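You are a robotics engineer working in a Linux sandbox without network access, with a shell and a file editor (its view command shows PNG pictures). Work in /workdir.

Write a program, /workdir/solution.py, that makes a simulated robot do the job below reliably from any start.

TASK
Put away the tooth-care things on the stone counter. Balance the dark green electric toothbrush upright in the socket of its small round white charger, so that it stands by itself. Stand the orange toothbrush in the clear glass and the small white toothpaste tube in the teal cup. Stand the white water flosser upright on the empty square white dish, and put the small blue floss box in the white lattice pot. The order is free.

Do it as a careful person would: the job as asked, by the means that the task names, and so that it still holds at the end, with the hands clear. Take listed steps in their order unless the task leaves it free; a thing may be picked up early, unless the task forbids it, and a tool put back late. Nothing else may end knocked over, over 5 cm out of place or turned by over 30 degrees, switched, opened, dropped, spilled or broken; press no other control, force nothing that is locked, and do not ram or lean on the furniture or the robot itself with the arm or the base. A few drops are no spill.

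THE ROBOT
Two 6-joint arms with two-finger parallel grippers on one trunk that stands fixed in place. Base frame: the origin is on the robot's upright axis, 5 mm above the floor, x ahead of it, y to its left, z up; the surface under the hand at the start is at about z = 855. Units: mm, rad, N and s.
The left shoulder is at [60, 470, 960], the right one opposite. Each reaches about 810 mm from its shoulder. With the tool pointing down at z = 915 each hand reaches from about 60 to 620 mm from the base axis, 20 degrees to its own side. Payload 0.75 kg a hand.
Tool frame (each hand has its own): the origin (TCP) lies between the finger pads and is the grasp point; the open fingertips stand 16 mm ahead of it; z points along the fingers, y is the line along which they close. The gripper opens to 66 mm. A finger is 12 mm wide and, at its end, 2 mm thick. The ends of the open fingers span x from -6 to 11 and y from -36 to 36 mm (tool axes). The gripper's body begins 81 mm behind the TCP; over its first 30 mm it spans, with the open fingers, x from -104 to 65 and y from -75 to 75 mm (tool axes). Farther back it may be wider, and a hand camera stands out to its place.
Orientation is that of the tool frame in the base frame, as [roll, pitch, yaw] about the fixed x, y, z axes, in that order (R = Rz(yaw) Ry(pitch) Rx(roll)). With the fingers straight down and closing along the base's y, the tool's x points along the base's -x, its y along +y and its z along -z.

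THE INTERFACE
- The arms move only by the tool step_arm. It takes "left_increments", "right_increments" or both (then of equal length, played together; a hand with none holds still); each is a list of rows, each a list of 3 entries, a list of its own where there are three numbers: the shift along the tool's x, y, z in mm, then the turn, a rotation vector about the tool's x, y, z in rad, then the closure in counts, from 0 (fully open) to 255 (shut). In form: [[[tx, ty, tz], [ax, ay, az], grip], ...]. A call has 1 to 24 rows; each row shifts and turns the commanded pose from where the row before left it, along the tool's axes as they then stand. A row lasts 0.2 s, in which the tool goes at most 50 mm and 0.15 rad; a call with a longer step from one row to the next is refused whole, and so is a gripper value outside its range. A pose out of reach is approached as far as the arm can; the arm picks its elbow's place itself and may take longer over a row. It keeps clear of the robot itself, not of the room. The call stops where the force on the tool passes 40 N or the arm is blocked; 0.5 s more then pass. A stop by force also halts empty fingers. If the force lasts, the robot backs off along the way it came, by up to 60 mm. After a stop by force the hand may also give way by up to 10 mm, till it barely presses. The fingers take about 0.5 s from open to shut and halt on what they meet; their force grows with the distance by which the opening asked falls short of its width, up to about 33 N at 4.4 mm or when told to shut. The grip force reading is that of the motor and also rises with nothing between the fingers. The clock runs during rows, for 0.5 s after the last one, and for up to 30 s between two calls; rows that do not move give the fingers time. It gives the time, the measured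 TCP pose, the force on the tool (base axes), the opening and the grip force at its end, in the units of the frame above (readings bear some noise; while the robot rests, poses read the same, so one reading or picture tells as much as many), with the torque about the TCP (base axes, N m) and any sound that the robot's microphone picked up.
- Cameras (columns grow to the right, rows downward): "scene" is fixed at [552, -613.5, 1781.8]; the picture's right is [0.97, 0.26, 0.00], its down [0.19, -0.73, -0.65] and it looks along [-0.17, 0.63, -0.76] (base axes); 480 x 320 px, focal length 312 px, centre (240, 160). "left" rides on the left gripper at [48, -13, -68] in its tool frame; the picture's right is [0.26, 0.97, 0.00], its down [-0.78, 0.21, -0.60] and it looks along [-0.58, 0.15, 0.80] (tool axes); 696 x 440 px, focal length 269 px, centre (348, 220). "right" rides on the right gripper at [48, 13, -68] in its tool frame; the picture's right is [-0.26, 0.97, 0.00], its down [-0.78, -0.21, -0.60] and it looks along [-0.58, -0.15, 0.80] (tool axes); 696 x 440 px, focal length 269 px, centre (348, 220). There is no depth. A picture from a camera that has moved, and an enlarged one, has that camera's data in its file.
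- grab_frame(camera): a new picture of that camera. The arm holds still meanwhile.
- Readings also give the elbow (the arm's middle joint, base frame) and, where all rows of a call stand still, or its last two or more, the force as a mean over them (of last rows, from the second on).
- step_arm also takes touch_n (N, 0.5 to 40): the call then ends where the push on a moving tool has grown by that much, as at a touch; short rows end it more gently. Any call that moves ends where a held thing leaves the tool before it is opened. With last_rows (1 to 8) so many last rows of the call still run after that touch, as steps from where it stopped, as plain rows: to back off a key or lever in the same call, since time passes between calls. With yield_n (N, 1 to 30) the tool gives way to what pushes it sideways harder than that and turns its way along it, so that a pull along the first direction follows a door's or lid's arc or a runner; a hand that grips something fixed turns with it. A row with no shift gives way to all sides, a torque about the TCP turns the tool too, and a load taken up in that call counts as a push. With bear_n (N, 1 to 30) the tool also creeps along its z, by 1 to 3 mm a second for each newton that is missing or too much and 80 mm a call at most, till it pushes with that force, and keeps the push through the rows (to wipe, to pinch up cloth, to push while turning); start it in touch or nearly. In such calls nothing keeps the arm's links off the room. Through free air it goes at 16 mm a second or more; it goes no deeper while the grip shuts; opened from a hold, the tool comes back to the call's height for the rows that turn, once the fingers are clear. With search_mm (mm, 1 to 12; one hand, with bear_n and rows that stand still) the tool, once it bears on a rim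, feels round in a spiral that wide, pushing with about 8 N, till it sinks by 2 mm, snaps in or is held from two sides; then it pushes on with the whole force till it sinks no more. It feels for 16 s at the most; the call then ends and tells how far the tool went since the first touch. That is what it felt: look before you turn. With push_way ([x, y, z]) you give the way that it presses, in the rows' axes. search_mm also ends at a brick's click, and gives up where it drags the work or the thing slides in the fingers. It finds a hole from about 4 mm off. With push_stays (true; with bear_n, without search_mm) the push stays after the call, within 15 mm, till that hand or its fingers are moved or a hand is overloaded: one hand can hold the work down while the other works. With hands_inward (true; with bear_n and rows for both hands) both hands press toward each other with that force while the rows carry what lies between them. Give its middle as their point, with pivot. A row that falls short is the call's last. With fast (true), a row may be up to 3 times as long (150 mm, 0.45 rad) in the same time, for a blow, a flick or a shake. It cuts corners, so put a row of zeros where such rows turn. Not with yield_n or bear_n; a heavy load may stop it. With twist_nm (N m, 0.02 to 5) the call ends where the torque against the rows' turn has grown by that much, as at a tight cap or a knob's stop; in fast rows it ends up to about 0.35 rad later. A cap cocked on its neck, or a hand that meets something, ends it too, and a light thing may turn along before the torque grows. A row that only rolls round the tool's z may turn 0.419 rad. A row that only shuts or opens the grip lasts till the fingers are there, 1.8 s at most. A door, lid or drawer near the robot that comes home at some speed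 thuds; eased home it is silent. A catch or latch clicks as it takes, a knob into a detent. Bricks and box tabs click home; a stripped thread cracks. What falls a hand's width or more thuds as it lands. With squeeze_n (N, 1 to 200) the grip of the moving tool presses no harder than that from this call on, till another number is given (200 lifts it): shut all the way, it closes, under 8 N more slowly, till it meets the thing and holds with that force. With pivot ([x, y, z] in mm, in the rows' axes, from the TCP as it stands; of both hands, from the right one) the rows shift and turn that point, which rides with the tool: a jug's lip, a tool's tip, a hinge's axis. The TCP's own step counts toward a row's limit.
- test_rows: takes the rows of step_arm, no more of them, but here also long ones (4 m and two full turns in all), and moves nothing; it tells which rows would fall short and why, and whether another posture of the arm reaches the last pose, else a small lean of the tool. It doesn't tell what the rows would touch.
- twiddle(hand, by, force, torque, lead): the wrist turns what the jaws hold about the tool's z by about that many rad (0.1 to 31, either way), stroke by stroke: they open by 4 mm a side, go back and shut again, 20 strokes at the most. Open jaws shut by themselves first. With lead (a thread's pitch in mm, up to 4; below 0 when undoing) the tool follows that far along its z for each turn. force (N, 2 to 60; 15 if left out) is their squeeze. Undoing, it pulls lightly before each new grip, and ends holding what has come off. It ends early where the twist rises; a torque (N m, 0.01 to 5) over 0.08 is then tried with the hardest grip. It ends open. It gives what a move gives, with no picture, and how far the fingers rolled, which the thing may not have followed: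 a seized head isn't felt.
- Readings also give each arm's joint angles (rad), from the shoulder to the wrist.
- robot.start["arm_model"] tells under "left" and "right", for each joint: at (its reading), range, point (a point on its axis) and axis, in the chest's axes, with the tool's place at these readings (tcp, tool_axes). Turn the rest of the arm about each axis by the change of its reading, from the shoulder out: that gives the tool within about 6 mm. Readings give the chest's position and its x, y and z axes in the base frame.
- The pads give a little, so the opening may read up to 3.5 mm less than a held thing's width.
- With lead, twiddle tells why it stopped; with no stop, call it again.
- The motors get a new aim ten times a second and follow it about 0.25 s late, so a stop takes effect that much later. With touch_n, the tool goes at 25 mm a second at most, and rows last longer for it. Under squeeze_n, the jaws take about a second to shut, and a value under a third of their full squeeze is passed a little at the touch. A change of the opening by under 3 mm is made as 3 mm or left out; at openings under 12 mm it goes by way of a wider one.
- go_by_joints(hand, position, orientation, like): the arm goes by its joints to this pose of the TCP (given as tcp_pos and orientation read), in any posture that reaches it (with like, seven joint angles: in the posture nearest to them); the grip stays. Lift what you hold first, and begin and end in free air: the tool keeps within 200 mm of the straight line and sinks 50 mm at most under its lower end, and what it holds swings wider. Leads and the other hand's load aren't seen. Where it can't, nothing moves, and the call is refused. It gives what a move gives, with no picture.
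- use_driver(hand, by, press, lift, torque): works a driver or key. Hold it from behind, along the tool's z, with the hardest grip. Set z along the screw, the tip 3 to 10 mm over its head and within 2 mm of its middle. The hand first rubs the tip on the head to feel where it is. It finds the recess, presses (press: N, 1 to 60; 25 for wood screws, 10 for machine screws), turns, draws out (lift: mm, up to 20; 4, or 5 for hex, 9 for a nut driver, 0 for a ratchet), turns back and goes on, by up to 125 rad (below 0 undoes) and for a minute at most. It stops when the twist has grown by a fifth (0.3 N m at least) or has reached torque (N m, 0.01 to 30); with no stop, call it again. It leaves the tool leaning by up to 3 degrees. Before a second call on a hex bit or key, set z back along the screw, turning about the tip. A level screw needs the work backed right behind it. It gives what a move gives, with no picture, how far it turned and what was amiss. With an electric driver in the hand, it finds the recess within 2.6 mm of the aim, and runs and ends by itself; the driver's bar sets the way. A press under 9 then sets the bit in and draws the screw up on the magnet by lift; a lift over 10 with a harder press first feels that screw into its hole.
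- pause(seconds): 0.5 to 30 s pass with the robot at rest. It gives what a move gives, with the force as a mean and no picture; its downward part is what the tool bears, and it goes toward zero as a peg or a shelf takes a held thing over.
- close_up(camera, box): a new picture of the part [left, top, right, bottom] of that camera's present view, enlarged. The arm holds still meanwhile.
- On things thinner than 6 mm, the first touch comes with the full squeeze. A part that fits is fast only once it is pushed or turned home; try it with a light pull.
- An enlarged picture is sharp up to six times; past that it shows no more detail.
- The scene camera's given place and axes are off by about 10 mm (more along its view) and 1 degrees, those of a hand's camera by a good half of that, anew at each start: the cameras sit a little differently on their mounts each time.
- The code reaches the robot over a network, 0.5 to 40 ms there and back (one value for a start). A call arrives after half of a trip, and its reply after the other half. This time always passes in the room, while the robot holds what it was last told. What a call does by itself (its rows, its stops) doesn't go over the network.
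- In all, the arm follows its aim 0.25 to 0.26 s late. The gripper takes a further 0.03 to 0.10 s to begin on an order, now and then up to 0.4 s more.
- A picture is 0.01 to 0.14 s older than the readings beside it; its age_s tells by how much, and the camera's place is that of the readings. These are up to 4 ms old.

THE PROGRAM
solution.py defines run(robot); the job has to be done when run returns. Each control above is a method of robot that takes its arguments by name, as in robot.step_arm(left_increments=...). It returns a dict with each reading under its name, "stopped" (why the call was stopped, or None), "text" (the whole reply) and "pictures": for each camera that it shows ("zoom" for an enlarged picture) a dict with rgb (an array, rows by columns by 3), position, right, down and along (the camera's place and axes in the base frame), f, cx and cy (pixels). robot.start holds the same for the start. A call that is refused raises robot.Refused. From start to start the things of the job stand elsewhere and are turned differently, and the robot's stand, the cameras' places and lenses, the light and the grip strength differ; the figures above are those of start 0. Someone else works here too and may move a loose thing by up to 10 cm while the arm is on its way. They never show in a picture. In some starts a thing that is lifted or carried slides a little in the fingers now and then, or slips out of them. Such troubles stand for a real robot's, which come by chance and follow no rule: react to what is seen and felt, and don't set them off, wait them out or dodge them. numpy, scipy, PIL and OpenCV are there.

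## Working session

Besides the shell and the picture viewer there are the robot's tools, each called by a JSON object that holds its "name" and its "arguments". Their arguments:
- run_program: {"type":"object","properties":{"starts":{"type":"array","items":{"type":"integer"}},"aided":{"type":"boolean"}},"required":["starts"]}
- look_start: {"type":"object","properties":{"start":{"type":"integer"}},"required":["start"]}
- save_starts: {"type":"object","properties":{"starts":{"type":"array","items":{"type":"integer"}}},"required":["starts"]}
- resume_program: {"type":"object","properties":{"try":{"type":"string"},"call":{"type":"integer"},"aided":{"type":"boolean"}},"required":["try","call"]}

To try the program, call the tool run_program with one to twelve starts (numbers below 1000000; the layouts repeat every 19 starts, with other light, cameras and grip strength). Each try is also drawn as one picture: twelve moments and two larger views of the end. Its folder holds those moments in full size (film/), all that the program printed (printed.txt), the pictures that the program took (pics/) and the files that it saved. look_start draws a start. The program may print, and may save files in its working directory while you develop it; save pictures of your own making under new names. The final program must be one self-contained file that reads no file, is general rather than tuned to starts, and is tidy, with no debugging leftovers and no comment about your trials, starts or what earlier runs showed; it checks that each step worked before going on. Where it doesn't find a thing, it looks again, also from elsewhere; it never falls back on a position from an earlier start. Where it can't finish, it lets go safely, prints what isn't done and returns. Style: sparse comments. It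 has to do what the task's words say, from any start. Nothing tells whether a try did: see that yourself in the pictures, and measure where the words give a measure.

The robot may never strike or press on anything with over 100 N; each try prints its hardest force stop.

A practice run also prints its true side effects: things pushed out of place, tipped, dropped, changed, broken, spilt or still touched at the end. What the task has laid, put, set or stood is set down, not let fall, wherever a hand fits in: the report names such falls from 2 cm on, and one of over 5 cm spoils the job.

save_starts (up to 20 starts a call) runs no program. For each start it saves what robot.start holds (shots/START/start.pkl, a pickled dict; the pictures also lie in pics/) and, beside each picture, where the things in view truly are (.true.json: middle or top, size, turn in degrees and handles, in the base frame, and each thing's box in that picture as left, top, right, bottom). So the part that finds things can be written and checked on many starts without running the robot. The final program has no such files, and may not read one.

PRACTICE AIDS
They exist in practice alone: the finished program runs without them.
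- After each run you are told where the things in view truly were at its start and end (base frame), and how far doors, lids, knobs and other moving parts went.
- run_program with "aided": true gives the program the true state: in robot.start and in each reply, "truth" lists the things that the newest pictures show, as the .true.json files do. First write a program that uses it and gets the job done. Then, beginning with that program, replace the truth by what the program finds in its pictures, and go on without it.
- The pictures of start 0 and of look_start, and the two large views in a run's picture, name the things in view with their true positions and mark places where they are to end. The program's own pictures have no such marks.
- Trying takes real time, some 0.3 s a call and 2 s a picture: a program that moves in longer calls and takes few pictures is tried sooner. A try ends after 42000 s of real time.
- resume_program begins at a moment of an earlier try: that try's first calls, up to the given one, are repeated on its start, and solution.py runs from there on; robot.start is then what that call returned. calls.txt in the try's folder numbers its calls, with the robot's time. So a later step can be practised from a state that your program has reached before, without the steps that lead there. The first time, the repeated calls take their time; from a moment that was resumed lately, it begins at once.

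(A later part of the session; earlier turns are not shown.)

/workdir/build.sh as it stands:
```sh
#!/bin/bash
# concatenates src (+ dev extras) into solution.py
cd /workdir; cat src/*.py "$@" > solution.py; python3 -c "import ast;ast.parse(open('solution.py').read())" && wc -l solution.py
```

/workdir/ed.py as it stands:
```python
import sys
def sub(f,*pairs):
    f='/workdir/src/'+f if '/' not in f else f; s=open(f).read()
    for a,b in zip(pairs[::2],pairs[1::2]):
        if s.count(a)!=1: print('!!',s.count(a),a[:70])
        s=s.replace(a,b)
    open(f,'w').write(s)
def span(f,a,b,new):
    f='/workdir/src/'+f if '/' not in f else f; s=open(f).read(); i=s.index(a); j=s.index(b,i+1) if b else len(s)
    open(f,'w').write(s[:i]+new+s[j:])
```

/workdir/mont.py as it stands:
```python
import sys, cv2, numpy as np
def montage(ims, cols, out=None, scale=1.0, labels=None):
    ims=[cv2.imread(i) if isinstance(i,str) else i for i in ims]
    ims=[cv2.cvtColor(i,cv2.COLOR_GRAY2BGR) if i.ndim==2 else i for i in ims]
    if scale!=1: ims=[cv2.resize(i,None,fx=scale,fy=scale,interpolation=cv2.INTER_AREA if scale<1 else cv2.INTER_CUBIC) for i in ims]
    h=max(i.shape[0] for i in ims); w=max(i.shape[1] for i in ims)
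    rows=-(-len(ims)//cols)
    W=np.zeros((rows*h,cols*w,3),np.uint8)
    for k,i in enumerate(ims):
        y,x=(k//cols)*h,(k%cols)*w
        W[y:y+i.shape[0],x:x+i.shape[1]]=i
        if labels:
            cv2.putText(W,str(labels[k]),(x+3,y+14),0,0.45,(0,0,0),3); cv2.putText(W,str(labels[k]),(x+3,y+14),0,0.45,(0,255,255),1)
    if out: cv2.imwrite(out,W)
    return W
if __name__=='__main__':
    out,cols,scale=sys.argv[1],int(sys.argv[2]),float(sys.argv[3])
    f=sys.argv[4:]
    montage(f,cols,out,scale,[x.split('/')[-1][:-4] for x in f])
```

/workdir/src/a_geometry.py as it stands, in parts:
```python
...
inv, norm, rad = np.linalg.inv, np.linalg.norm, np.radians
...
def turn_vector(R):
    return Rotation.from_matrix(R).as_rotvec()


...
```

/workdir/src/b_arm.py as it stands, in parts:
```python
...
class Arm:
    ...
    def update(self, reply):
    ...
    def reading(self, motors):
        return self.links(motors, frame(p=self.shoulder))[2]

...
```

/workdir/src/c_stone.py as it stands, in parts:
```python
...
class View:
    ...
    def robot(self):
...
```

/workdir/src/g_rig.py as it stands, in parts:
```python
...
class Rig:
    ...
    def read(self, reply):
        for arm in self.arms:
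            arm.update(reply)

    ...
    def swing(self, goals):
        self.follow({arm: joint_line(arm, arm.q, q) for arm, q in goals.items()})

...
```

```bash
cd /workdir && wc -l src/*; sed -n 1,62p runs/010_start26/log.txt | cut -c1-210
```

```text
  110 src/a_geometry.py
  180 src/b_arm.py
  250 src/c_stone.py
  204 src/d_things.py
  232 src/e_sight.py
  233 src/f_plan.py
  186 src/g_rig.py
  147 src/h_job.py
 1542 total
50 79s r208    play r 17 [ 409. -222. 1058.] err [-1.2 -1.7  3. ] jerr [-11.5  -5.8   1.9  15.7  19.5 -11.7] lead [13.5 11.3  2.1] drag [1. 1. 1.] q [  35  -18  211  114   68 -147] w 1.60
51 84s r214    play l 21 [ 451.   19. 1008.] err [-1.1  0.6  2.5] jerr [ 3.8 -5.   0.2 -5.1  9.6 10.2] lead [ -5.8   5.9 -10.2] drag [-1.  1. -1.] q [100  37 153 -93  50 107] w 50.00
52 84s r214    view l 207 [-0.3 -0.1 -0.2]
53 84s r215    view r 85 [-0.3 -0.9 -0.1]
55 84s r217 refit #1 electric toothbrush [489.7  -3.8 964.2] moved [ 0.1 -0.1 -0.2] 0.0° lean 0.0 foot 0.4 0.83 2.44 | true [ 0.7  0.2 -1.8] 0 855.00
56 86s r219    play l 6 [476.   3. 989.] err [-1.  -0.4  3.6] jerr [ 2.4 -5.1 -3.7  9.6  7.3 -7. ] lead [-4.4  5.4 -6.3] drag [-1.  1. -1.] q [ 97  47 143 -90  48 103] w 50.00
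57 87s r220    play l 1 [478.   3. 986.] err [ 0.7 -0.   0.7] jerr [-1.1  0.9 -4.1  6.7  1.8 -4.7] lead [-2.6  5.9 -7. ] drag [-1.  1. -1.] q [ 97  48 143 -90  47 103] w 50.00
58 87s r221    view l 161 [-0.3 -0.3 -0.1]
59 87s r222    view r 66 [ 0.3 -0.1 -0.6]
61 87s r223 refit #2 electric toothbrush [489.6  -3.7 964.3] moved [-0.1  0.1  0. ] 0.0° lean 0.0 foot 0.5 0.79 2.39 | true [ 0.6  0.3 -1.7] 0 855.00
62 89s r225    play l 5 [492.  -5. 976.] err [ 0.8 -0.6  2.2] jerr [ -0.6   0.5  -8.1   9.8   3.9 -13.7] lead [-2.9  5.  -2.9] drag [-1.  1. -1.] q [ 95  54 136 -88  47 100] w 50.00
63 90s r226    play l 1 [492.  -4. 974.] err [ 0.9  0.7 -0.4] jerr [-0.4  2.  -2.4 -4.1  5.3  1. ] lead [-2.3  3.8  7.7] drag [-0.8  1.   0.6] q [ 95  54 136 -89  47 101] w 50.00
64 90s r227    play l 1 [491.  -4. 973.] err [ 0.3  1.  -1.2] jerr [-0.5  1.2 -0.6  3.2  5.3 -6.2] lead [ 0.9 -0.7  6.9] drag [-0.2  0.7  0.7] q [ 95  54 137 -89  47 100] w 50.00
65 91s r228    play l 1 [490.  -4. 972.] err [-0.7  0.4 -1.8] jerr [  0.8   1.8  -1.7  12.3   7.5 -15.6] lead [ 1.8 -2.4 -0.2] drag [ 0.2  0.7 -0.1] q [ 96  54 136 -88  47  99] w 50.00
66 92s r229    play l 1 [491.  -7. 977.] err [-0.1 -2.4  3.2] jerr [  2.8   2.1 -13.6  11.7   7.5  -9.2] lead [-0.9 -5.2  1.7] drag [ 0.1  0.6 -1. ] q [ 96  54 135 -88  47 100] w 50.00
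67 93s r230    play l 2 [491.  -7. 978.] err [-0.3 -2.8  3.6] jerr [  3.4   1.9 -14.1  11.1   6.9  -5.1] lead [-1.5 -5.   2.2] drag [ 0.1  0.6 -1. ] q [ 96  54 135 -88  47 101] w 25.90
67 93s r230 gripped 25.90 26.00
68 95s r234    play l 7 [490. -10. 998.] err [-1.  -2.2 -4.5] jerr [ 2.2  8.5 -1.8  3.6 -3.3 -3.9] lead [  1.2 -42.2  -9.7] drag [ 1. -1. -1.] q [ 96  53 131 -78  52  90] w 25.90
69 95s r235    view l 131 [-0.2 -0.3 -0.4]
70 95s r235    view r 77 [-0.1 -0.6 -0.2]
72 95s r237 held #3 electric toothbrush [487.7  -7.4 985.9] moved [-0.9 -1.6  1.2] 1.5° lean 0.5 foot 22.0 0.70 2.00 | true [ 1.7  0.6 -3.1] 1 877.00
73 98s r242    play l 10 [ 607.   70. 1023.] err [-1.4 -0.6  2.1] jerr [ 0.5 -4.3 -0.9 13.5  4.  -6.6] lead [-2.5  3.2 -9.9] drag [-1.  1. -1.] q [ 73  62 106 -53  59  60] w 25.90
74 99s r243    play l 1 [ 607.   70. 1023.] err [-1.3 -0.8  2. ] jerr [ 0.4 -3.6 -1.6 15.   3.1 -7.7] lead [-2.4  2.5 -9.2] drag [-1.  1. -1.] q [ 73  62 106 -53  59  60] w 25.90
75 100s r244    play l 1 [ 609.   71. 1020.] err [ 0.7  0.6 -0.1] jerr [-2.1  3.1 -8.3 12.1  8.2 -3.7] lead [-3.6  0.9 -5.7] drag [-1.  1. -1.] q [ 72  63 105 -53  59  61] w 25.90
76 100s r245    view l 81 [-0.5 -0.4  0.3]
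77 100s r246    view r 114 [-0.2 -0.6 -0.2]
81 100s r248 held #4 electric toothbrush [ 606.8   72.  1007.3] moved [ 0.1 -0.7 -1.3] 0.8° lean 0.4 foot 43.4 0.81 1.91 | true [ 0.8  0.  -2.7] 1 899.00
81 100s r248 refit #5 charger [606.   72.5 869.2] moved [-0.1  0.4 -0.3] 0.0° lean 0.0 foot 0.4 0.80 1.40 | true [1.  0.5 0.2] 0 855.00
81 100s r248 miss 32.12 [ 0.3  0.1 -1.1]
82 101s r250    play l 3 [ 608.   73. 1009.] err [ 0.3  1.3 -3.3] jerr [-1.6  6.  -7.  10.8 14.6 -8.8] lead [ -3.9 -42.1  11. ] drag [-1. -1.  1.] q [ 72  63 108 -53  56  61] w 25.90
83 102s r252    play l 1 [ 610.   72. 1012.] err [ 1.4  0.6 -0.2] jerr [ -1.2   6.6 -14.2   6.1  14.   -1.8] lead [ -2.2 -40.2  -3.7] drag [-0.6 -0.9 -1. ] q [ 72  63 108 -53  56  61] w 25.90
84 103s r253    play l 1 [ 609.   71. 1013.] err [ 1.  -0.3  0.3] jerr [ -0.7   6.  -14.5  11.1  11.8  -7.9] lead [ -0.4 -42.5  -1.1] drag [-0.1 -1.  -0.8] q [ 72  63 108 -53  56  61] w 25.90
85 104s r254    play l 1 [ 610.   71. 1014.] err [ 1.8 -0.7  1.6] jerr [ -0.9   5.8 -14.2   4.    4.9   0.6] lead [ -0.5 -43.1   5.2] drag [-0.2 -1.  -0.1] q [ 72  63 108 -54  55  62] w 25.90
86 104s r256    play l 1 [ 608.   71. 1009.] err [-0.3 -0.9 -3. ] jerr [ -1.1   6.   -7.   23.5   7.1 -19.5] lead [ -0.  -47.2  15.2] drag [-0.1 -1.   1. ] q [ 72  63 108 -52  55  60] w 25.90
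87 104s r256    view l 82 [-0.4 -0.4  0.2]
88 104s r257    view r 104 [-0.2 -0.7 -0.2]
92 104s r260 held #6 electric toothbrush [605.1  71.7 993.8] moved [-0.4 -0.  -1.5] 0.2° lean 0.8 foot 29.9 0.81 1.95 | true [ 1.1 -0.3 -3.2] 1 886.00
92 104s r260 refit #7 charger [606.   72.5 869.1] moved [-0.  -0.  -0.1] 0.0° lean 0.0 foot 0.3 0.77 1.26 | true [1.  0.5 0.1] 0 855.00
92 104s r260 miss 22.12 [-2.4 -0.8 -4.3]
93 106s r261    play l 1 [ 608.   71. 1009.] err [-0.5 -0.8 -4.1] jerr [-0.5  6.1 -2.9 16.4  4.1 -9.5] lead [ -2.4 -47.1  -7.1] drag [-1. -1. -1.] q [ 72  63 108 -52  55  60] w 25.90
94 106s r263    play l 1 [ 611.   72. 1015.] err [2.3 0.4 1.4] jerr [ -4.    6.7 -18.5  19.4  11.6 -12.4] lead [ -1.7 -51.9   5.6] drag [-1. -1. -1.] q [ 71  63 107 -51  56  59] w 25.90
95 107s r264    play l 1 [ 611.   74. 1014.] err [ 1.9  2.  -0. ] jerr [ -3.7   4.3 -10.8   7.   12.2  -3.4] lead [ -0.4 -50.9  15. ] drag [-0.7 -1.   0.7] q [ 71  63 108 -53  56  60] w 25.90
96 108s r266    play l 1 [ 609.   71. 1013.] err [-0.  -0.4 -0.2] jerr [ 0.9  3.8 -9.4  6.5 11.7 -1.3] lead [  0.8 -44.8   9.6] drag [ 0.5 -0.7  0.3] q [ 72  63 108 -53  56  60] w 25.90
97 109s r267    play l 1 [ 609.   71. 1014.] err [ 0.  -0.7  0. ] jerr [ 1.1  3.9 -9.4  6.   9.9 -1.2] lead [ -1.6 -37.9   3.2] drag [ 0.  -0.4 -0.3] q [ 72  63 108 -53  56  60] w 25.90
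98 109s r268    view l 87 [ 0.1 -0.2 -0.7]
99 109s r269    view r 111 [-0.2 -0.7 -0.2]
103 109s r271 held #8 electric toothbrush [605.8  72.1 998.6] moved [-0.1  0.3  0.4] 0.3° lean 0.2 foot 34.8 0.80 1.93 | true [ 0.8  0.1 -3.4] 0 891.00
103 109s r271 refit #9 charger [605.9  72.7 869. ] moved [-0.1  0.1 -0.1] 0.0° lean 0.0 foot 0.2 0.78 1.27 | true [ 0.9  0.7 -0. ] 0 855.00
103 109s r271 miss 22.12 [-0.4 -0.8  0.6]
104 111s r274    play l 4 [ 610.   70. 1005.] err [ 0.5 -1.2  6.9] jerr [  1.   -3.3 -12.9   5.6   6.7  -3. ] lead [-3.   2.2 16.9] drag [-1.  1.  1.] q [ 72  63 110 -55  52  63] w 25.90
105 111s r275    play l 1 [ 610.   71. 1005.] err [ 1.2 -0.8  6.6] jerr [ -1.2  -3.6 -10.    8.2   0.   -1.7] lead [-2.2  8.5 20.4] drag [-1.  1.  1.] q [ 72  63 111 -55  51  63] w 25.90
106 112s r277    play l 1 [ 611.   71. 1005.] err [ 1.4 -0.5  6.6] jerr [-1.9 -4.4 -7.5  5.8 -3.8  0.5] lead [-2.5 12.7 27.3] drag [-1.  1.  1.] q [ 71  63 111 -55  51  63] w 25.90
107 113s r279    play l 1 [ 609.   72. 1005.] err [0.2 0.7 6.6] jerr [ -2.8 -11.4   4.7   5.2  -9.    2.9] lead [-2.1 22.4 25.7] drag [-1.  1.  1.] q [ 71  62 112 -55  50  63] w 25.90
108 114s r280    play l 1 [ 610.   73. 1004.] err [0.5 1.2 6.5] jerr [ -4.4 -11.7   5.2  10.5 -10.7   1.3] lead [-1.  30.2 28.4] drag [-1.  1.  1.] q [ 71  62 112 -55  50  63] w 25.90
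109 114s r281    view l 90 [ 0.1 -0.5 -0.5]
110 114s r282    view r 120 [-0.2 -0.5 -0.1]
114 114s r284 held #10 electric toothbrush [606.3  73.3 991. ] moved [-0.2 -0.3  0.6] 0.8° lean 1.1 foot 27.0 0.81 1.96 | true [ 1.3  0.3 -3. ] 1 883.00
114 114s r284 refit #11 charger [605.9  72.6 869. ] moved [ 0.  -0.1  0. ] 0.0° lean 0.0 foot 0.2 0.78 1.25 | true [ 0.9  0.6 -0. ] 0 855.00
114 114s r284 miss 8 [-0.5 -1.3  7.1]
115 116s r287    play l 4 [ 606.   72. 1005.] err [-3.   0.8  7.6] jerr [ -0.3 -19.1   8.7  21.9   2.6 -15.9] lead [  2.3 -17.   22.6] drag [ 1. -1.  1.] q [ 72  61 114 -58  50  66] w 25.90
116 116s r288    play l 1 [ 610.   72. 1005.] err [0.3 0.1 7.4] jerr [-0.2 -8.1 -4.7  0.8  2.   5.4] lead [-3.8 27.1  8.2] drag [-0.2  1.  -1. ] q [ 72  62 113 -60  50  68] w 25.90
117 117s r290    play l 1 [ 611.   72. 1005.] err [1.8 0.3 7.2] jerr [-2.9 -6.1 -4.7 -0.7 -6.6 10. ] lead [-1.9 33.4 20.6] drag [-0.4  1.   0.2] q [ 72  63 113 -60  49  68] w 25.90
```

View /workdir/runs/010_start26/film.png

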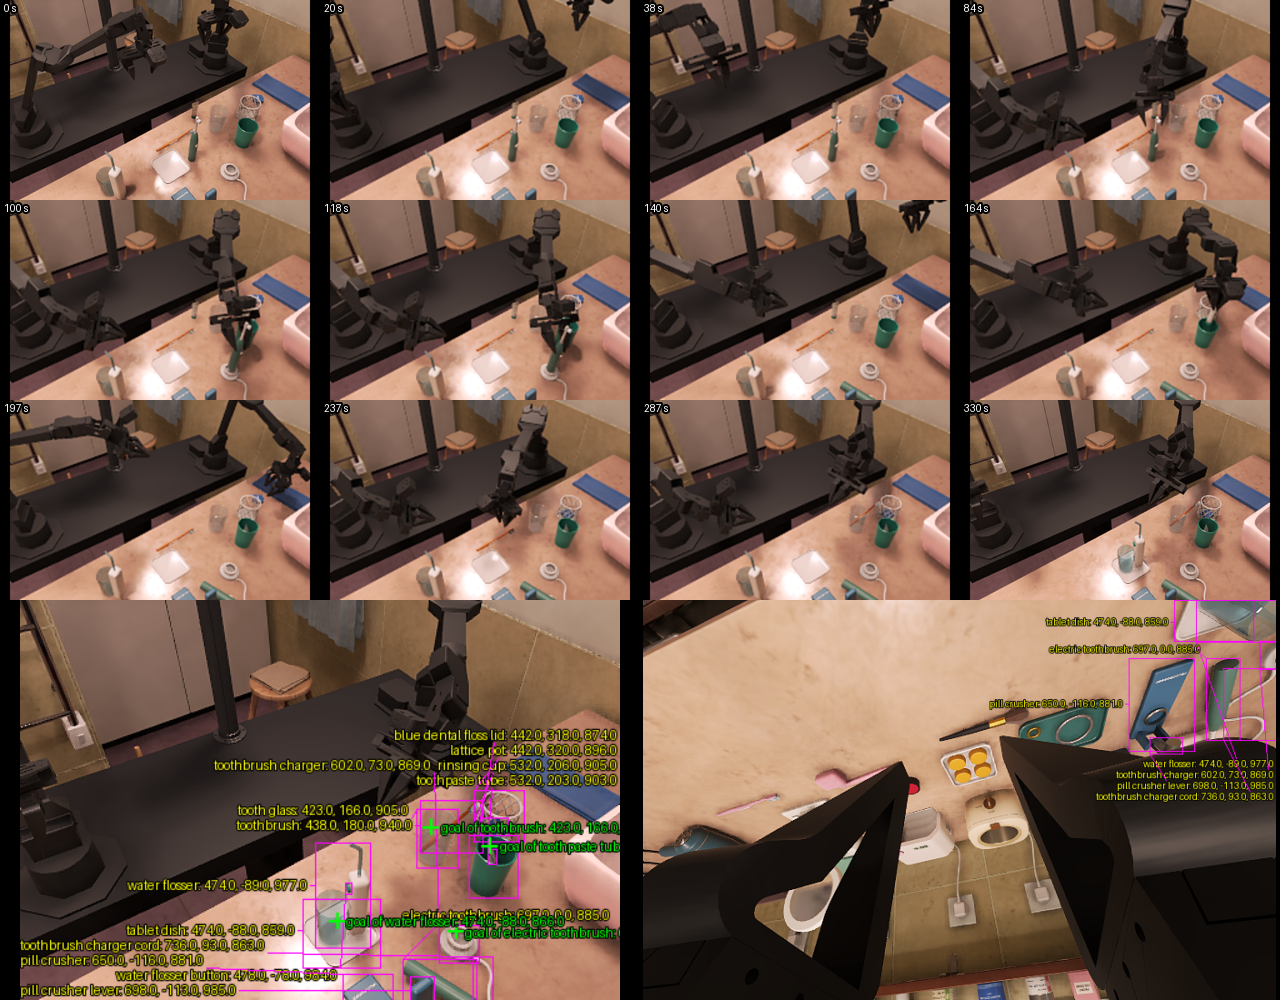

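```bash
cd /workdir && cat > dev/run6.py <<'E'


def run(robot):
    import pickle
    rig=Rig(robot); a=rig.arms[0]; out=[]
    rig.swing({a:np.array([.72,.15,1.1,-.53,.66,.6])})
    def go(tag,ms,**kw):
        T=a.reading(a.aim); rows=[]
        for m in ms:
            S=a.reading(m); D=inv(T)@S; T=S; rows.append([D[:3,3].tolist(),turn_vector(D[:3,:3]).tolist(),0])
        a.aim=m; r=robot.step_arm(left_increments=rows,**kw); a.update(r); out.append((tag,a.aim,a.motors,r['time'],r['stopped']))
    e=np.eye(6)
    for k in range(3): go('still',[a.aim])
    for s in (.0003,.001,.004):
        for k in range(8): go('sh%g'%s,[a.aim+s*e[1]])
    for k in range(3): go('still',[a.aim])
    for k in range(6): go('sh4x1',[a.aim+.001*j*e[1] for j in range(1,5)])
    for k in range(6): go('sh4+rest',[a.aim+.004*e[1]]*4)
    for k in range(8): go('to-fro',[a.aim-.008*e[1]*(-1)**k])
    for k in range(10): go('waist',[a.aim+.001*e[0]*(1 if k<5 else -1)])
    for k in range(16): go('wp',[a.aim+.004*e[4]*(1 if k<8 else -1)])
    for k in range(6): go('touch',[a.aim+.004*e[1]],touch_n=30)
    pickle.dump((a,out),open('o.pkl','wb'))
E
./build.sh dev/run6.py
```

```text
1565 solution.py
```

{"name": "run_program", "arguments": {"starts": [26], "aided": true}}

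```text
start 26: the program crashed; ended at 71 s after 83 calls; force stops 0; side effects: none; picture: runs/011_start26/film.png
truly, at the start (base frame, mm): electric toothbrush middle [489.0, -4.0, 966.0], turned 93.0 degrees; toothbrush charger top [605.0, 72.0, 867.0], turned -87.0 degrees; toothbrush middle [391.0, -7.0, 860.0], turned 93.0 degrees; tooth glass middle [423.0, 166.0, 905.0], turned -53.0 degrees; toothpaste tube middle [328.0, 127.0, 899.0], turned 82.0 degrees; rinsing cup middle [532.0, 206.0, 905.0], turned 114.0 degrees; water flosser middle [452.0, -297.0, 973.0], turned -60.0 degrees; tablet dish middle [474.0, -88.0, 859.0], turned -178.0 degrees; dental floss box middle [398.0, 430.0, 861.0], turned 142.0 degrees; lattice pot middle [441.0, 319.0, 896.0], turned 82.0 degrees; brush head middle [499.0, -3.0, 1068.0], turned to -40.0 degrees (shut -40.0, open 40.0); blue dental floss lid middle [398.0, 431.0, 870.0], turned to -0.0 degrees (shut 0.0, open 120.0); pill crusher lever middle [698.0, -113.0, 985.0], turned to 0.0 degrees (shut 0.0, open 80.0)
truly, at the end (base frame, mm): electric toothbrush middle [489.0, -4.0, 966.0], turned 93.0 degrees; toothbrush charger top [605.0, 72.0, 867.0], turned -87.0 degrees; toothbrush middle [391.0, -7.0, 860.0], turned 93.0 degrees; tooth glass middle [423.0, 166.0, 905.0], turned -53.0 degrees; toothpaste tube middle [328.0, 127.0, 899.0], turned 82.0 degrees; rinsing cup middle [532.0, 206.0, 905.0], turned 114.0 degrees; water flosser middle [452.0, -297.0, 973.0], turned -60.0 degrees; tablet dish middle [474.0, -88.0, 859.0], turned -178.0 degrees; dental floss box middle [398.0, 430.0, 861.0], turned 142.0 degrees; lattice pot middle [441.0, 319.0, 896.0], turned 82.0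 degrees; brush head middle [499.0, -3.0, 1068.0], turned to -40.0 degrees (shut -40.0, open 40.0); pill crusher lever middle [698.0, -113.0, 985.0], turned to 0.0 degrees (shut 0.0, open 80.0); toothbrush charger middle [605.0, 72.0, 869.0], turned -87.0 degrees; toothbrush charger cord middle [738.0, 93.0, 863.0]; facial steamer switch middle [777.0, 11.0, 890.0], turned to -8.0 degrees (shut -8.0, open 8.0); pill crusher middle [650.0, -116.0, 881.0], turned -87.0 degrees
truly, parts that move: brush head turns from -40 (shut) to 40 (open) degrees: -40 at the start, -40 to -40 on the way, -40 at the end; blue dental floss lid turns from 0 (shut) to 120 (open) degrees: -0 at the start, -0 to -0 on the way, -0 at the end; pill crusher lever turns from 0 (shut) to 80 (open) degrees: 0 at the start, 0 to 0 on the way, 0 at the end; facial steamer switch turns from -8 (shut) to 8 (open) degrees: -8 at the start, -8 to -8 on the way, -8 at the end
Traceback (most recent call last):
  File "solution.py", line 1565, in run
    pickle.dump((a,out),open('o.pkl','wb'))
    ~~~~~~~~~~~^^^^^^^^^^^^^^^^^^^^^^^^^^^^
_pickle.PicklingError: Can't pickle <class '<run_path>.Arm'>: import of module '<run_path>' failed
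```

```bash
cd /workdir && cat > dev/t22.py <<'E'
exec(open('/workdir/dev/off.py').read())
class U(pickle.Unpickler):
    def find_class(s,m,n): return globals()[n] if n in('Arm',) else super().find_class(m,n)
a,out=U(open(sorted(glob.glob('runs/*/o.pkl'))[-1],'rb')).load()
np.set_printoptions(precision=1)
for tag,aim,m,t,s in out:
    A,B=a.reading(aim),a.reading(m)
    print(tag,'%.1f'%t,1e3*(m-aim),(B-A)[:3,3],1e3*turn_vector(B[:3,:3]@A[:3,:3].T),s or '')
E
python3 dev/t22.py
```

```text
Traceback (most recent call last):
  File "/workdir/dev/t22.py", line 4, in <module>
    a,out=U(open(sorted(glob.glob('runs/*/o.pkl'))[-1],'rb')).load()
          ~~~~~~~~~~~~~~~~~~~~~~~~~~~~~~~~~~~~~~~~~~~~~~~~~~~~~~~~^^
EOFError: Ran out of input
```

```bash
cd /workdir && python3 - <<'E'
from ed import *
sub('dev/run6.py',"    pickle.dump((a,out),open('o.pkl','wb'))","""    np.set_printoptions(precision=1,suppress=True); f=open('o.txt','w')
    for tag,aim,m,t,s in out:
        A,B=a.reading(aim),a.reading(m)
        print(tag,'%.1f'%t,1e3*(m-aim),(B-A)[:3,3],s or '',file=f)""")
E
./build.sh dev/run6.py
```

```text
1568 solution.py
```

{"name": "run_program", "arguments": {"starts": [26], "aided": true}}

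```text
start 26: the program ran to its end; ended at 71 s after 83 calls; force stops 0; side effects: none; picture: runs/012_start26/film.png
truly, at the start (base frame, mm): electric toothbrush middle [489.0, -4.0, 966.0], turned 93.0 degrees; toothbrush charger top [605.0, 72.0, 867.0], turned -87.0 degrees; toothbrush middle [391.0, -7.0, 860.0], turned 93.0 degrees; tooth glass middle [423.0, 166.0, 905.0], turned -53.0 degrees; toothpaste tube middle [328.0, 127.0, 899.0], turned 82.0 degrees; rinsing cup middle [532.0, 206.0, 905.0], turned 114.0 degrees; water flosser middle [452.0, -297.0, 973.0], turned -60.0 degrees; tablet dish middle [474.0, -88.0, 859.0], turned -178.0 degrees; dental floss box middle [398.0, 430.0, 861.0], turned 142.0 degrees; lattice pot middle [441.0, 319.0, 896.0], turned 82.0 degrees; brush head middle [499.0, -3.0, 1068.0], turned to -40.0 degrees (shut -40.0, open 40.0); blue dental floss lid middle [398.0, 431.0, 870.0], turned to -0.0 degrees (shut 0.0, open 120.0); pill crusher lever middle [698.0, -113.0, 985.0], turned to 0.0 degrees (shut 0.0, open 80.0)
truly, at the end (base frame, mm): electric toothbrush middle [489.0, -4.0, 966.0], turned 93.0 degrees; toothbrush charger top [605.0, 72.0, 867.0], turned -87.0 degrees; toothbrush middle [391.0, -7.0, 860.0], turned 93.0 degrees; tooth glass middle [423.0, 166.0, 905.0], turned -53.0 degrees; toothpaste tube middle [328.0, 127.0, 899.0], turned 82.0 degrees; rinsing cup middle [532.0, 206.0, 905.0], turned 114.0 degrees; water flosser middle [452.0, -297.0, 973.0], turned -60.0 degrees; tablet dish middle [474.0, -88.0, 859.0], turned -178.0 degrees; dental floss box middle [398.0, 430.0, 861.0], turned 142.0 degrees; lattice pot middle [441.0, 319.0, 896.0], turned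 82.0 degrees; brush head middle [499.0, -3.0, 1068.0], turned to -40.0 degrees (shut -40.0, open 40.0); pill crusher lever middle [698.0, -113.0, 985.0], turned to 0.0 degrees (shut 0.0, open 80.0); toothbrush charger middle [605.0, 72.0, 869.0], turned -87.0 degrees; toothbrush charger cord middle [738.0, 93.0, 863.0]; facial steamer switch middle [777.0, 11.0, 890.0], turned to -8.0 degrees (shut -8.0, open 8.0); pill crusher middle [650.0, -116.0, 881.0], turned -87.0 degrees
truly, parts that move: brush head turns from -40 (shut) to 40 (open) degrees: -40 at the start, -40 to -40 on the way, -40 at the end; blue dental floss lid turns from 0 (shut) to 120 (open) degrees: -0 at the start, -0 to -0 on the way, -0 at the end; pill crusher lever turns from 0 (shut) to 80 (open) degrees: 0 at the start, 0 to 0 on the way, 0 at the end; facial steamer switch turns from -8 (shut) to 8 (open) degrees: -8 at the start, -8 to -8 on the way, -8 at the end
```

```bash
cd /workdir && cat runs/012*/o.txt | tr -s ' '
```

```text
still 4.1 [ 1.6 -4. 0.5 0.2 11.6 6.5] [-1.5 1.4 0.1] 
still 4.8 [ 1.6 -4. 0.5 0.2 11.6 6.5] [-1.5 1.4 0.1] 
still 5.5 [ 1.6 -4. 0.5 0.2 11.6 6.5] [-1.5 1.4 0.1] 
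sh0.0003 6.3 [ 1.6 -4.3 0.5 0.2 11.6 6.5] [-1.6 1.4 0.3] 
sh0.0003 7.0 [ 1.6 -4.6 0.5 0.2 11.6 6.5] [-1.7 1.5 0.4] 
sh0.0003 7.7 [ 1.5 -5. 1. -0.9 10.2 6.8] [-1.7 1.5 0.7] 
sh0.0003 8.4 [ 1.7 -5.1 0.4 -0.8 9.8 7.1] [-1.8 1.5 1.1] 
sh0.0003 9.3 [-1.6 -5.6 0.8 12.7 4.9 -6. ] [-1.6 1.3 1.3] 
sh0.0003 10.0 [-1.4 -5.7 0.6 9.5 4.9 -5. ] [-1.5 1.5 1.6] 
sh0.0003 10.7 [-1.4 -6. 0.6 9.5 4.9 -5. ] [-1.6 1.6 1.8] 
sh0.0003 11.5 [-1.4 -6.3 0.6 9.5 4.9 -5. ] [-1.6 1.7 2. ] 
sh0.001 12.2 [-1.8 -5.1 0.3 10. 5. -5.7] [-1.3 1.6 1.4] 
sh0.001 12.9 [-2. -6.4 1.3 11.2 3.8 -6.8] [-1.5 1.7 1.8] 
sh0.001 13.7 [-1.6 -6.8 0. 7.7 6.1 -4.7] [-1.6 2.2 2.4] 
sh0.001 14.4 [-1.9 -8.2 1.1 6.5 3.8 -3.4] [-1.8 2.5 3.2] 
sh0.001 15.1 [-1.9 -9.1 0.8 6.4 2. -2.5] [-2. 2.5 4.1] 
sh0.001 15.8 [-1.7 -6.9 0.8 8.3 6. -4.8] [-1.6 2.2 2.1] 
sh0.001 16.6 [-1.7 -7.9 0.8 8.3 6. -4.8] [-1.9 2.4 2.6] 
sh0.001 17.3 [-1.7 -8.9 1. 8.2 5.9 -4.8] [-2.1 2.6 3.1] 
sh0.004 18.0 [ -1.5 -12.9 0.5 2.1 4. 2.3] [-2.8 3.7 6.4] 
sh0.004 18.8 [-1. -5.4 -0.7 3.9 11.4 0.6] [-1.3 2.5 1.3] 
sh0.004 19.5 [-1.2 -8.9 -1. 4.9 12.4 0.2] [-2.1 3.4 3.2] 
sh0.004 20.3 [ 0.5 -7.8 -1.1 3.5 7.2 -4.1] [-2.3 1.9 3.6] 
sh0.004 21.1 [ 0. -11.1 0.4 3.9 2.8 -5.6] [-2.9 2.3 5.6] 
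sh0.004 21.8 [ 0.2 -12. 0.7 2.6 2.5 -3.9] [-3.1 2.4 6.1] 
sh0.004 22.5 [ 0.2 -10.4 0.2 2.3 1.1 -3.8] [-2.7 2. 5.7] 
sh0.004 23.2 [ 0.3 -11.8 0.9 3.7 1.3 -4.5] [-3.1 2.1 6.1] 
still 24.0 [-0.2 -8.8 0.5 3. 1.3 -3.4] [-2.2 1.8 4.5] 
still 24.7 [-0.2 -8.8 0.5 3. 1.3 -3.4] [-2.2 1.8 4.5] 
still 25.4 [-0.2 -8.8 0.5 3. 1.3 -3.4] [-2.2 1.8 4.5] 
sh4x1 26.8 [ 0.5 -8.2 0.6 0.5 2.1 -1.4] [-2.1 1.6 4.1] 
sh4x1 28.1 [ 0.1 -8. -0.2 2.1 2.3 -2.3] [-2. 1.6 4.3] 
sh4x1 29.4 [ 0.6 -7.9 -0.2 0.2 4.1 0.1] [-2.1 1.8 4.1] 
sh4x1 30.8 [ 2.3 -8.6 0.8 -3.8 5.4 4.9] [-2.6 1.5 4.1] 
sh4x1 32.1 [ 3.6 -10.1 0.3 -9.2 5.3 11.5] [-3. 1.7 5.5] 
sh4x1 33.4 [ 3.1 -9.6 4.1 -8.4 0.3 11.4] [-2.7 1.1 4.2] 
sh4+rest 34.8 [ 3.2 -12.3 4.4 -8.7 1.2 12. ] [-3.3 1.7 5.5] 
sh4+rest 36.1 [ 3. -10. 4.9 -8.7 -0. 14. ] [-2.7 1.2 4.2] 
sh4+rest 37.4 [ 3.2 -8.5 3.6 -8.2 5.6 15. ] [-2.5 1.4 2.9] 
sh4+rest 38.7 [ 3.9 -10.4 3. -2.1 5.9 0.2] [-3.5 0.9 4. ] 
sh4+rest 40.1 [ 3.3 -11.9 4.5 -1.3 3.2 -0.6] [-3.6 1.1 4.5] 
sh4+rest 41.4 [ 3.6 -7.5 4. -2.4 3.4 1.1] [-2.7 0.2 2.2] 
to-fro 42.1 [ 3.7 0.3 4.2 -3.2 3.6 1.2] [-1. -1.2 -2.5] 
to-fro 42.9 [ 3.8 -6.4 4. -7.1 1.8 5.2] [-2.3 0.2 2.1] 
to-fro 43.8 [ 3.8 1.5 4.2 -6.8 3.2 10. ] [-0.6 -1.2 -3. ] 
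to-fro 44.5 [ 3.5 -6.1 4. -8.2 2.9 10.6] [-2. 0.5 1.8] 
to-fro 45.2 [ 3.6 1.6 2.2 -8.5 10.4 9. ] [-0.5 -0.1 -3.1] 
to-fro 46.0 [ 3.3 -6.6 2.6 1.8 4.5 -2.4] [-2.7 -0. 1.9] 
to-fro 46.7 [ 3.2 1.2 2.5 2.7 4.8 -4.2] [-1.1 -1.5 -2.8] 
to-fro 47.4 [ 3.2 -6.2 2.3 2.4 4.1 -4.5] [-2.6 -0.1 1.8] 
waist 48.2 [ 2.2 -6.2 2.3 2.4 4.1 -4.5] [-2.3 0.3 1.8] 
waist 48.9 [ 1.3 -6.3 3. 0.5 2.8 -3.8] [-1.8 0.8 1.9] 
waist 49.6 [ 1.7 -6.1 2.6 1.3 6.9 -4.4] [-2.1 1. 1.2] 
waist 50.3 [ 1.9 -3.8 0. -0.1 7.8 -3.7] [-1.5 0.7 1. ] 
waist 51.1 [ 2. -3.9 0.5 -2.8 6.6 -0.6] [-1.4 0.8 1.2] 
waist 51.8 [ 2.9 -3.9 0.5 -2.6 6.5 -0.2] [-1.8 0.3 1.2] 
waist 52.5 [ 4.1 -3.7 -0.1 -1.6 7.7 0.3] [-2.2 -0.3 1.1] 
waist 53.3 [ 5.1 -3.7 -0.1 -1.6 7.7 0.3] [-2.6 -0.8 1.1] 
waist 54.0 [ 5. -3.9 0.4 -0.6 6.8 -1.4] [-2.6 -0.9 1.1] 
waist 54.7 [ 5.5 -3.9 0.4 -0.4 6.5 -1.7] [-2.8 -1.2 1.1] 
wp 55.5 [ 4.2 -4.5 3.5 -0.2 -0.1 -1.5] [-2.4 -1.2 1.1] 
wp 56.3 [ 4.3 -3.9 2.8 -11.3 -2. 11.5] [-1.6 -0.6 2. ] 
wp 57.0 [ 4.2 -3.7 3.1 -7.1 -3.4 7.9] [-1.8 -1.1 1.8] 
wp 57.7 [ 4.5 -3.8 2.8 -4. -4.1 5.2] [-2.1 -1.7 1.8] 
wp 58.5 [ 4.1 -3.8 3.3 -7.3 1.4 7.8] [-1.8 -0.5 1. ] 
wp 59.2 [ 4.3 -3.6 2.7 -10.8 -0.8 12.1] [-1.6 -0.6 1.7] 
wp 59.9 [ 4.3 -3.8 2.9 -3.5 0.7 5. ] [-2.1 -1. 1. ] 
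wp 60.6 [ 4. -4. 2.9 -2.7 -3.3 4.4] [-2. -1.4 1.7] 
wp 61.4 [ 4. -4. 2.9 -2.7 0.7 4.4] [-2.1 -0.9 1.1] 
wp 62.1 [ 4.1 -3.8 2.7 -2.5 6.4 4.4] [-2.2 -0.3 0.1] 
wp 62.9 [ 3.8 -4.4 4.4 -6.3 4.1 7.8] [-1.9 0. 0.3] 
wp 63.6 [ 3.9 -4. 3.7 -7.7 9.2 8.7] [-1.9 0.6 -0.3] 
wp 64.3 [ 4.1 -4. 3.5 -0.3 8.8 1.2] [-2.4 -0.2 -0.6] 
wp 65.0 [ 4.1 -4.2 3.9 0.8 12. -0.8] [-2.6 0.1 -1.3] 
wp 65.8 [ 3.9 -3.8 3.6 -13.4 8.3 13.7] [-1.5 0.9 0.1] 
wp 66.5 [ 3.9 -3.9 3.7 -14.3 11.1 14. ] [-1.5 1.4 -0.3] 
touch 67.2 [ 4.2 -8.1 3.7 -4.9 10. 3.9] [-3. 1.1 1.8] 
touch 67.9 [ 4.2 -10.6 3.9 -7.1 6.4 6.7] [-3.3 1.3 3.9] 
touch 68.7 [ 4.5 -5.1 0.1 -7.5 10.5 8.6] [-2.3 0.6 1.8] 
touch 69.4 [ 4.3 -8.8 0.3 -7.5 10.1 8.8] [-3. 1.3 4. ] 
touch 70.1 [ 4.1 -8.5 -0.1 -12.7 6.2 15. ] [-2.5 1.4 5. ] 
touch 70.9 [ 4.1 -10. 0.8 -1.3 3.6 4.9] [-3.5 0.3 5.2] 
```

```bash
cd /workdir && for s in 26 22 19; do echo == $s; grep -v "   play\|   view" runs/010_start$s/log.txt | awk '/toothpaste/{exit} {print}' | grep -v "refit.*charger" | cut -d' ' -f4- | tr -s ' ' | sed 's/electric toothbrush//' | cut -c1-150; done; ls runs/010_start22/fits | head -30 | tr '\n' ' '
```

```text
== 26
refit #1  [489.7 -3.8 964.2] moved [ 0.1 -0.1 -0.2] 0.0° lean 0.0 foot 0.4 0.83 2.44 | true [ 0.7 0.2 -1.8] 0 855.00
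refit #2  [489.6 -3.7 964.3] moved [-0.1 0.1 0. ] 0.0° lean 0.0 foot 0.5 0.79 2.39 | true [ 0.6 0.3 -1.7] 0 855.00
gripped 25.90 26.00
held #3  [487.7 -7.4 985.9] moved [-0.9 -1.6 1.2] 1.5° lean 0.5 foot 22.0 0.70 2.00 | true [ 1.7 0.6 -3.1] 1 877.00
held #4  [ 606.8 72. 1007.3] moved [ 0.1 -0.7 -1.3] 0.8° lean 0.4 foot 43.4 0.81 1.91 | true [ 0.8 0. -2.7] 1 899.00
miss 32.12 [ 0.3 0.1 -1.1]
held #6  [605.1 71.7 993.8] moved [-0.4 -0. -1.5] 0.2° lean 0.8 foot 29.9 0.81 1.95 | true [ 1.1 -0.3 -3.2] 1 886.00
miss 22.12 [-2.4 -0.8 -4.3]
held #8  [605.8 72.1 998.6] moved [-0.1 0.3 0.4] 0.3° lean 0.2 foot 34.8 0.80 1.93 | true [ 0.8 0.1 -3.4] 0 891.00
miss 22.12 [-0.4 -0.8 0.6]
held #10  [606.3 73.3 991. ] moved [-0.2 -0.3 0.6] 0.8° lean 1.1 foot 27.0 0.81 1.96 | true [ 1.3 0.3 -3. ] 1 883.00
miss 8 [-0.5 -1.3 7.1]
held #12  [607.2 74.4 990.8] moved [-0.2 0.3 0.4] 2.1° lean 1.8 foot 26.7 0.82 1.94 | true [ 1.2 0.4 -3.2] 2 882.00
miss 8 [-0.5 -1.2 6.9]
held #14  [607.4 73.9 990.7] moved [-0.6 -0.1 -0.1] 2.1° lean 1.6 foot 26.6 0.81 1.94 | true [ 1.4 -0.1 -3.3] 2 882.00
miss 8 [-0.6 -0.9 6.8]
down [ 5.7 0.7 14.2]
after #16  [609. 75.5 989.8] moved [-0.2 0.3 -0.3] 0.9° lean 2.1 foot 25.6 -0.00 2.36 | true [-90. 80.5 103.8] 82 855.00
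== 22
refit #1  [ 518.1 -152.7 970.4] moved [ 0.2 -0.3 -0.3] 0.0° lean 0.0 foot 0.3 0.84 2.43 | true [-1.9 -4.7 -0.6] 0 860.00
refit #2  [ 518.3 -153. 970.2] moved [ 0.2 -0.3 -0.2] 0.0° lean 0.0 foot 0.1 0.85 2.22 | true [-1.7 -5. -0.8] 0 860.00
gripped 26.90 26.00
held #3  [ 517.7 -150.7 994.9] moved [-1.2 1.8 1.7] 1.3° lean 1.0 foot 24.5 0.87 1.87 | true [-1.3 -4.7 -1.1] 1 885.00
held #4  [ 640.7 -88.4 1010.9] moved [-0.4 0.8 -0.6] 0.7° lean 0.6 foot 40.6 0.88 1.57 | true [-1.3 -5.4 -2.1] 1 901.00
miss 32.11 [-2.6 1.8 -3.8]
held #6  [ 641.7 -90.2 1013.2] moved [ 0.4 -0.5 0.6] 0.6° lean 0.4 foot 42.9 0.88 1.55 | true [-1.3 -6.2 -1.8] 0 904.00
miss 32.11 [-1.3 0.3 -1.5]
held #8  [ 641.4 -90.7 1009.8] moved [-0.6 0.7 -0.9] 0.6° lean 0.5 foot 39.6 0.88 1.54 | true [-1.6 -5.7 -1.2] 0 900.00
miss 32.11 [-1.8 -0.8 -4.8]
held #10  [ 643.7 -89.7 1006.8] moved [ 1.1 -0.7 0.4] 0.6° lean 0.4 foot 36.5 0.87 1.56 | true [-0.3 -5.7 -1.2] 0 897.00
miss 22.11 [1. 1.3 2.1]
held #12  [ 642.5 -89.8 1008. ] moved [-0.9 0.5 0.8] 0.2° lean 0.1 foot 37.9 0.88 1.56 | true [-1.5 -5.8 -2. ] 0 899.00
miss 22.11 [0.4 0.5 3.4]
held #14  [642.1 -91.8 997.9] moved [-0.2 0. 0.2] 0.6° lean 0.5 foot 27.6 0.88 1.58 | true [-0.9 -5.8 -1.1] 1 888.00
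miss 8 [ 0.5 -1. 7.3]
held #16  [640.9 -88.1 996.9] moved [-0. -0.2 0.6] 3.2° lean 1.9 foot 26.4 0.86 1.58 | true [-1.1 -6.1 -2.1] 2 887.00
miss 8 [ 0.5 -1.1 6.5]
held #18  [642.2 -89.5 997. ] moved [-0.2 0.5 -0.2] 2.0° lean 0.9 foot 26.7 0.86 1.57 | true [-0.8 -5.5 -2. ] 1 888.00
miss 8 [-0.2 -0.9 6.5]
down [-1.2 -1.5 15.1]
after #20  [638.8 -92.6 997.3] moved [-1.4 0.5 -0.4] 1.2° lean 1.4 foot 26.8 0.02 2.30 | true [21.8 42.4 5.3] 29 887.00
== 19
refit #1  [563.8 123.4 963.4] moved [-0.2 -0.1 -0.2] 0.0° lean 0.0 foot 0.6 0.88 2.22 | true [-4.2 2.4 -2.6] 0 855.00
refit #2  [563.7 123.3 963.1] moved [-0.1 -0.1 -0.3] 0.0° lean 0.0 foot 0.3 0.88 2.07 | true [-4.3 2.3 -2.9] 0 855.00
gripped 26.30 26.00
held #3  [563.5 119.6 984. ] moved [-0.5 -1.8 0.1] 2.2° lean 1.1 foot 21.0 0.87 1.79 | true [-5.5 1.6 -4. ] 1 876.00
held #4  [ 692.3 179.8 1008.6] moved [0.6 0.1 0.3] 2.5° lean 0.5 foot 45.7 0.88 1.85 | true [-4.7 2.8 -3.4] 1 901.00
miss 32.10 [0.1 0.3 1.4]
held #6  [692. 182.1 991.6] moved [-0.3 -0.1 -0.1] 2.6° lean 1.0 foot 28.6 0.85 1.86 | true [-5. 2.1 -3.4] 1 884.00
miss 22.10 [-1.1 3.9 -5.6]
held #8  [690.9 178.9 991.4] moved [-0.7 0.1 0. ] 2.5° lean 1.0 foot 28.4 0.86 1.85 | true [-5.1 1.9 -3.6] 1 883.00
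miss 22.10 [-2.3 0.5 -5.5]
held #10  [687.7 179.6 994.6] moved [-3.7 -1.8 -3.3] 2.4° lean 1.3 foot 31.5 0.82 1.80 | true [-5.3 0.6 0.6] 1 883.00
miss 22.10 [-5.9 -0.4 -2.5]
001_refit.png 002_refit.png 003_held.png 004_held.png 005_refit.png 006_held.png 007_refit.png 008_held.png 009_refit.png 010_held.png 011_refit.png 012_held.png 013_refit.png 014_held.png 015_refit.png 016_held.png 017_refit.png 018_held.png 019_refit.png 020_after.png 021_refit.png 022_refit.png 023_held.png 024_held.png 025_refit.png 026_held.png 027_refit.png 028_held.png 029_refit.png 030_held.png 
```

```bash
cd /workdir && ls runs/010_start26/pics | sed -n 150,200p | tr '\n' ' '; python3 mont.py v/a.png 2 1 runs/010_start26/fits/01[01]* runs/010_start22/fits/01[45]* runs/010_start19/fits/00[67]*; grep -n "gripped" runs/010_start19/log.txt
```

```text
128_zoom.png 135_left.json 135_left.png 136_right.json 136_right.png 137_zoom.json 137_zoom.png 138_zoom.json 138_zoom.png 139_zoom.json 139_zoom.png 140_zoom.json 140_zoom.png 146_left.json 146_left.png 147_right.json 147_right.png 148_zoom.json 148_zoom.png 150_zoom.json 150_zoom.png 151_zoom.json 151_zoom.png 152_zoom.json 152_zoom.png 157_left.json 157_left.png 158_right.json 158_right.png 159_zoom.json 159_zoom.png 160_zoom.json 160_zoom.png 161_zoom.json 161_zoom.png 166_left.json 166_left.png 167_right.json 167_right.png 168_zoom.json 168_zoom.png 169_zoom.json 169_zoom.png 172_left.json 172_left.png 173_right.json 173_right.png 174_zoom.json 174_zoom.png 176_zoom.json 176_zoom.png 17:68 94s r244 gripped 26.30 26.00
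83:141 146s r347 gripped 6.30 7
149:213 201s r454 gripped 47.40 43.86
168:234 225s r490 gripped 5.20 7.00
231:309 280s r597 gripped 33.70 33.00
```

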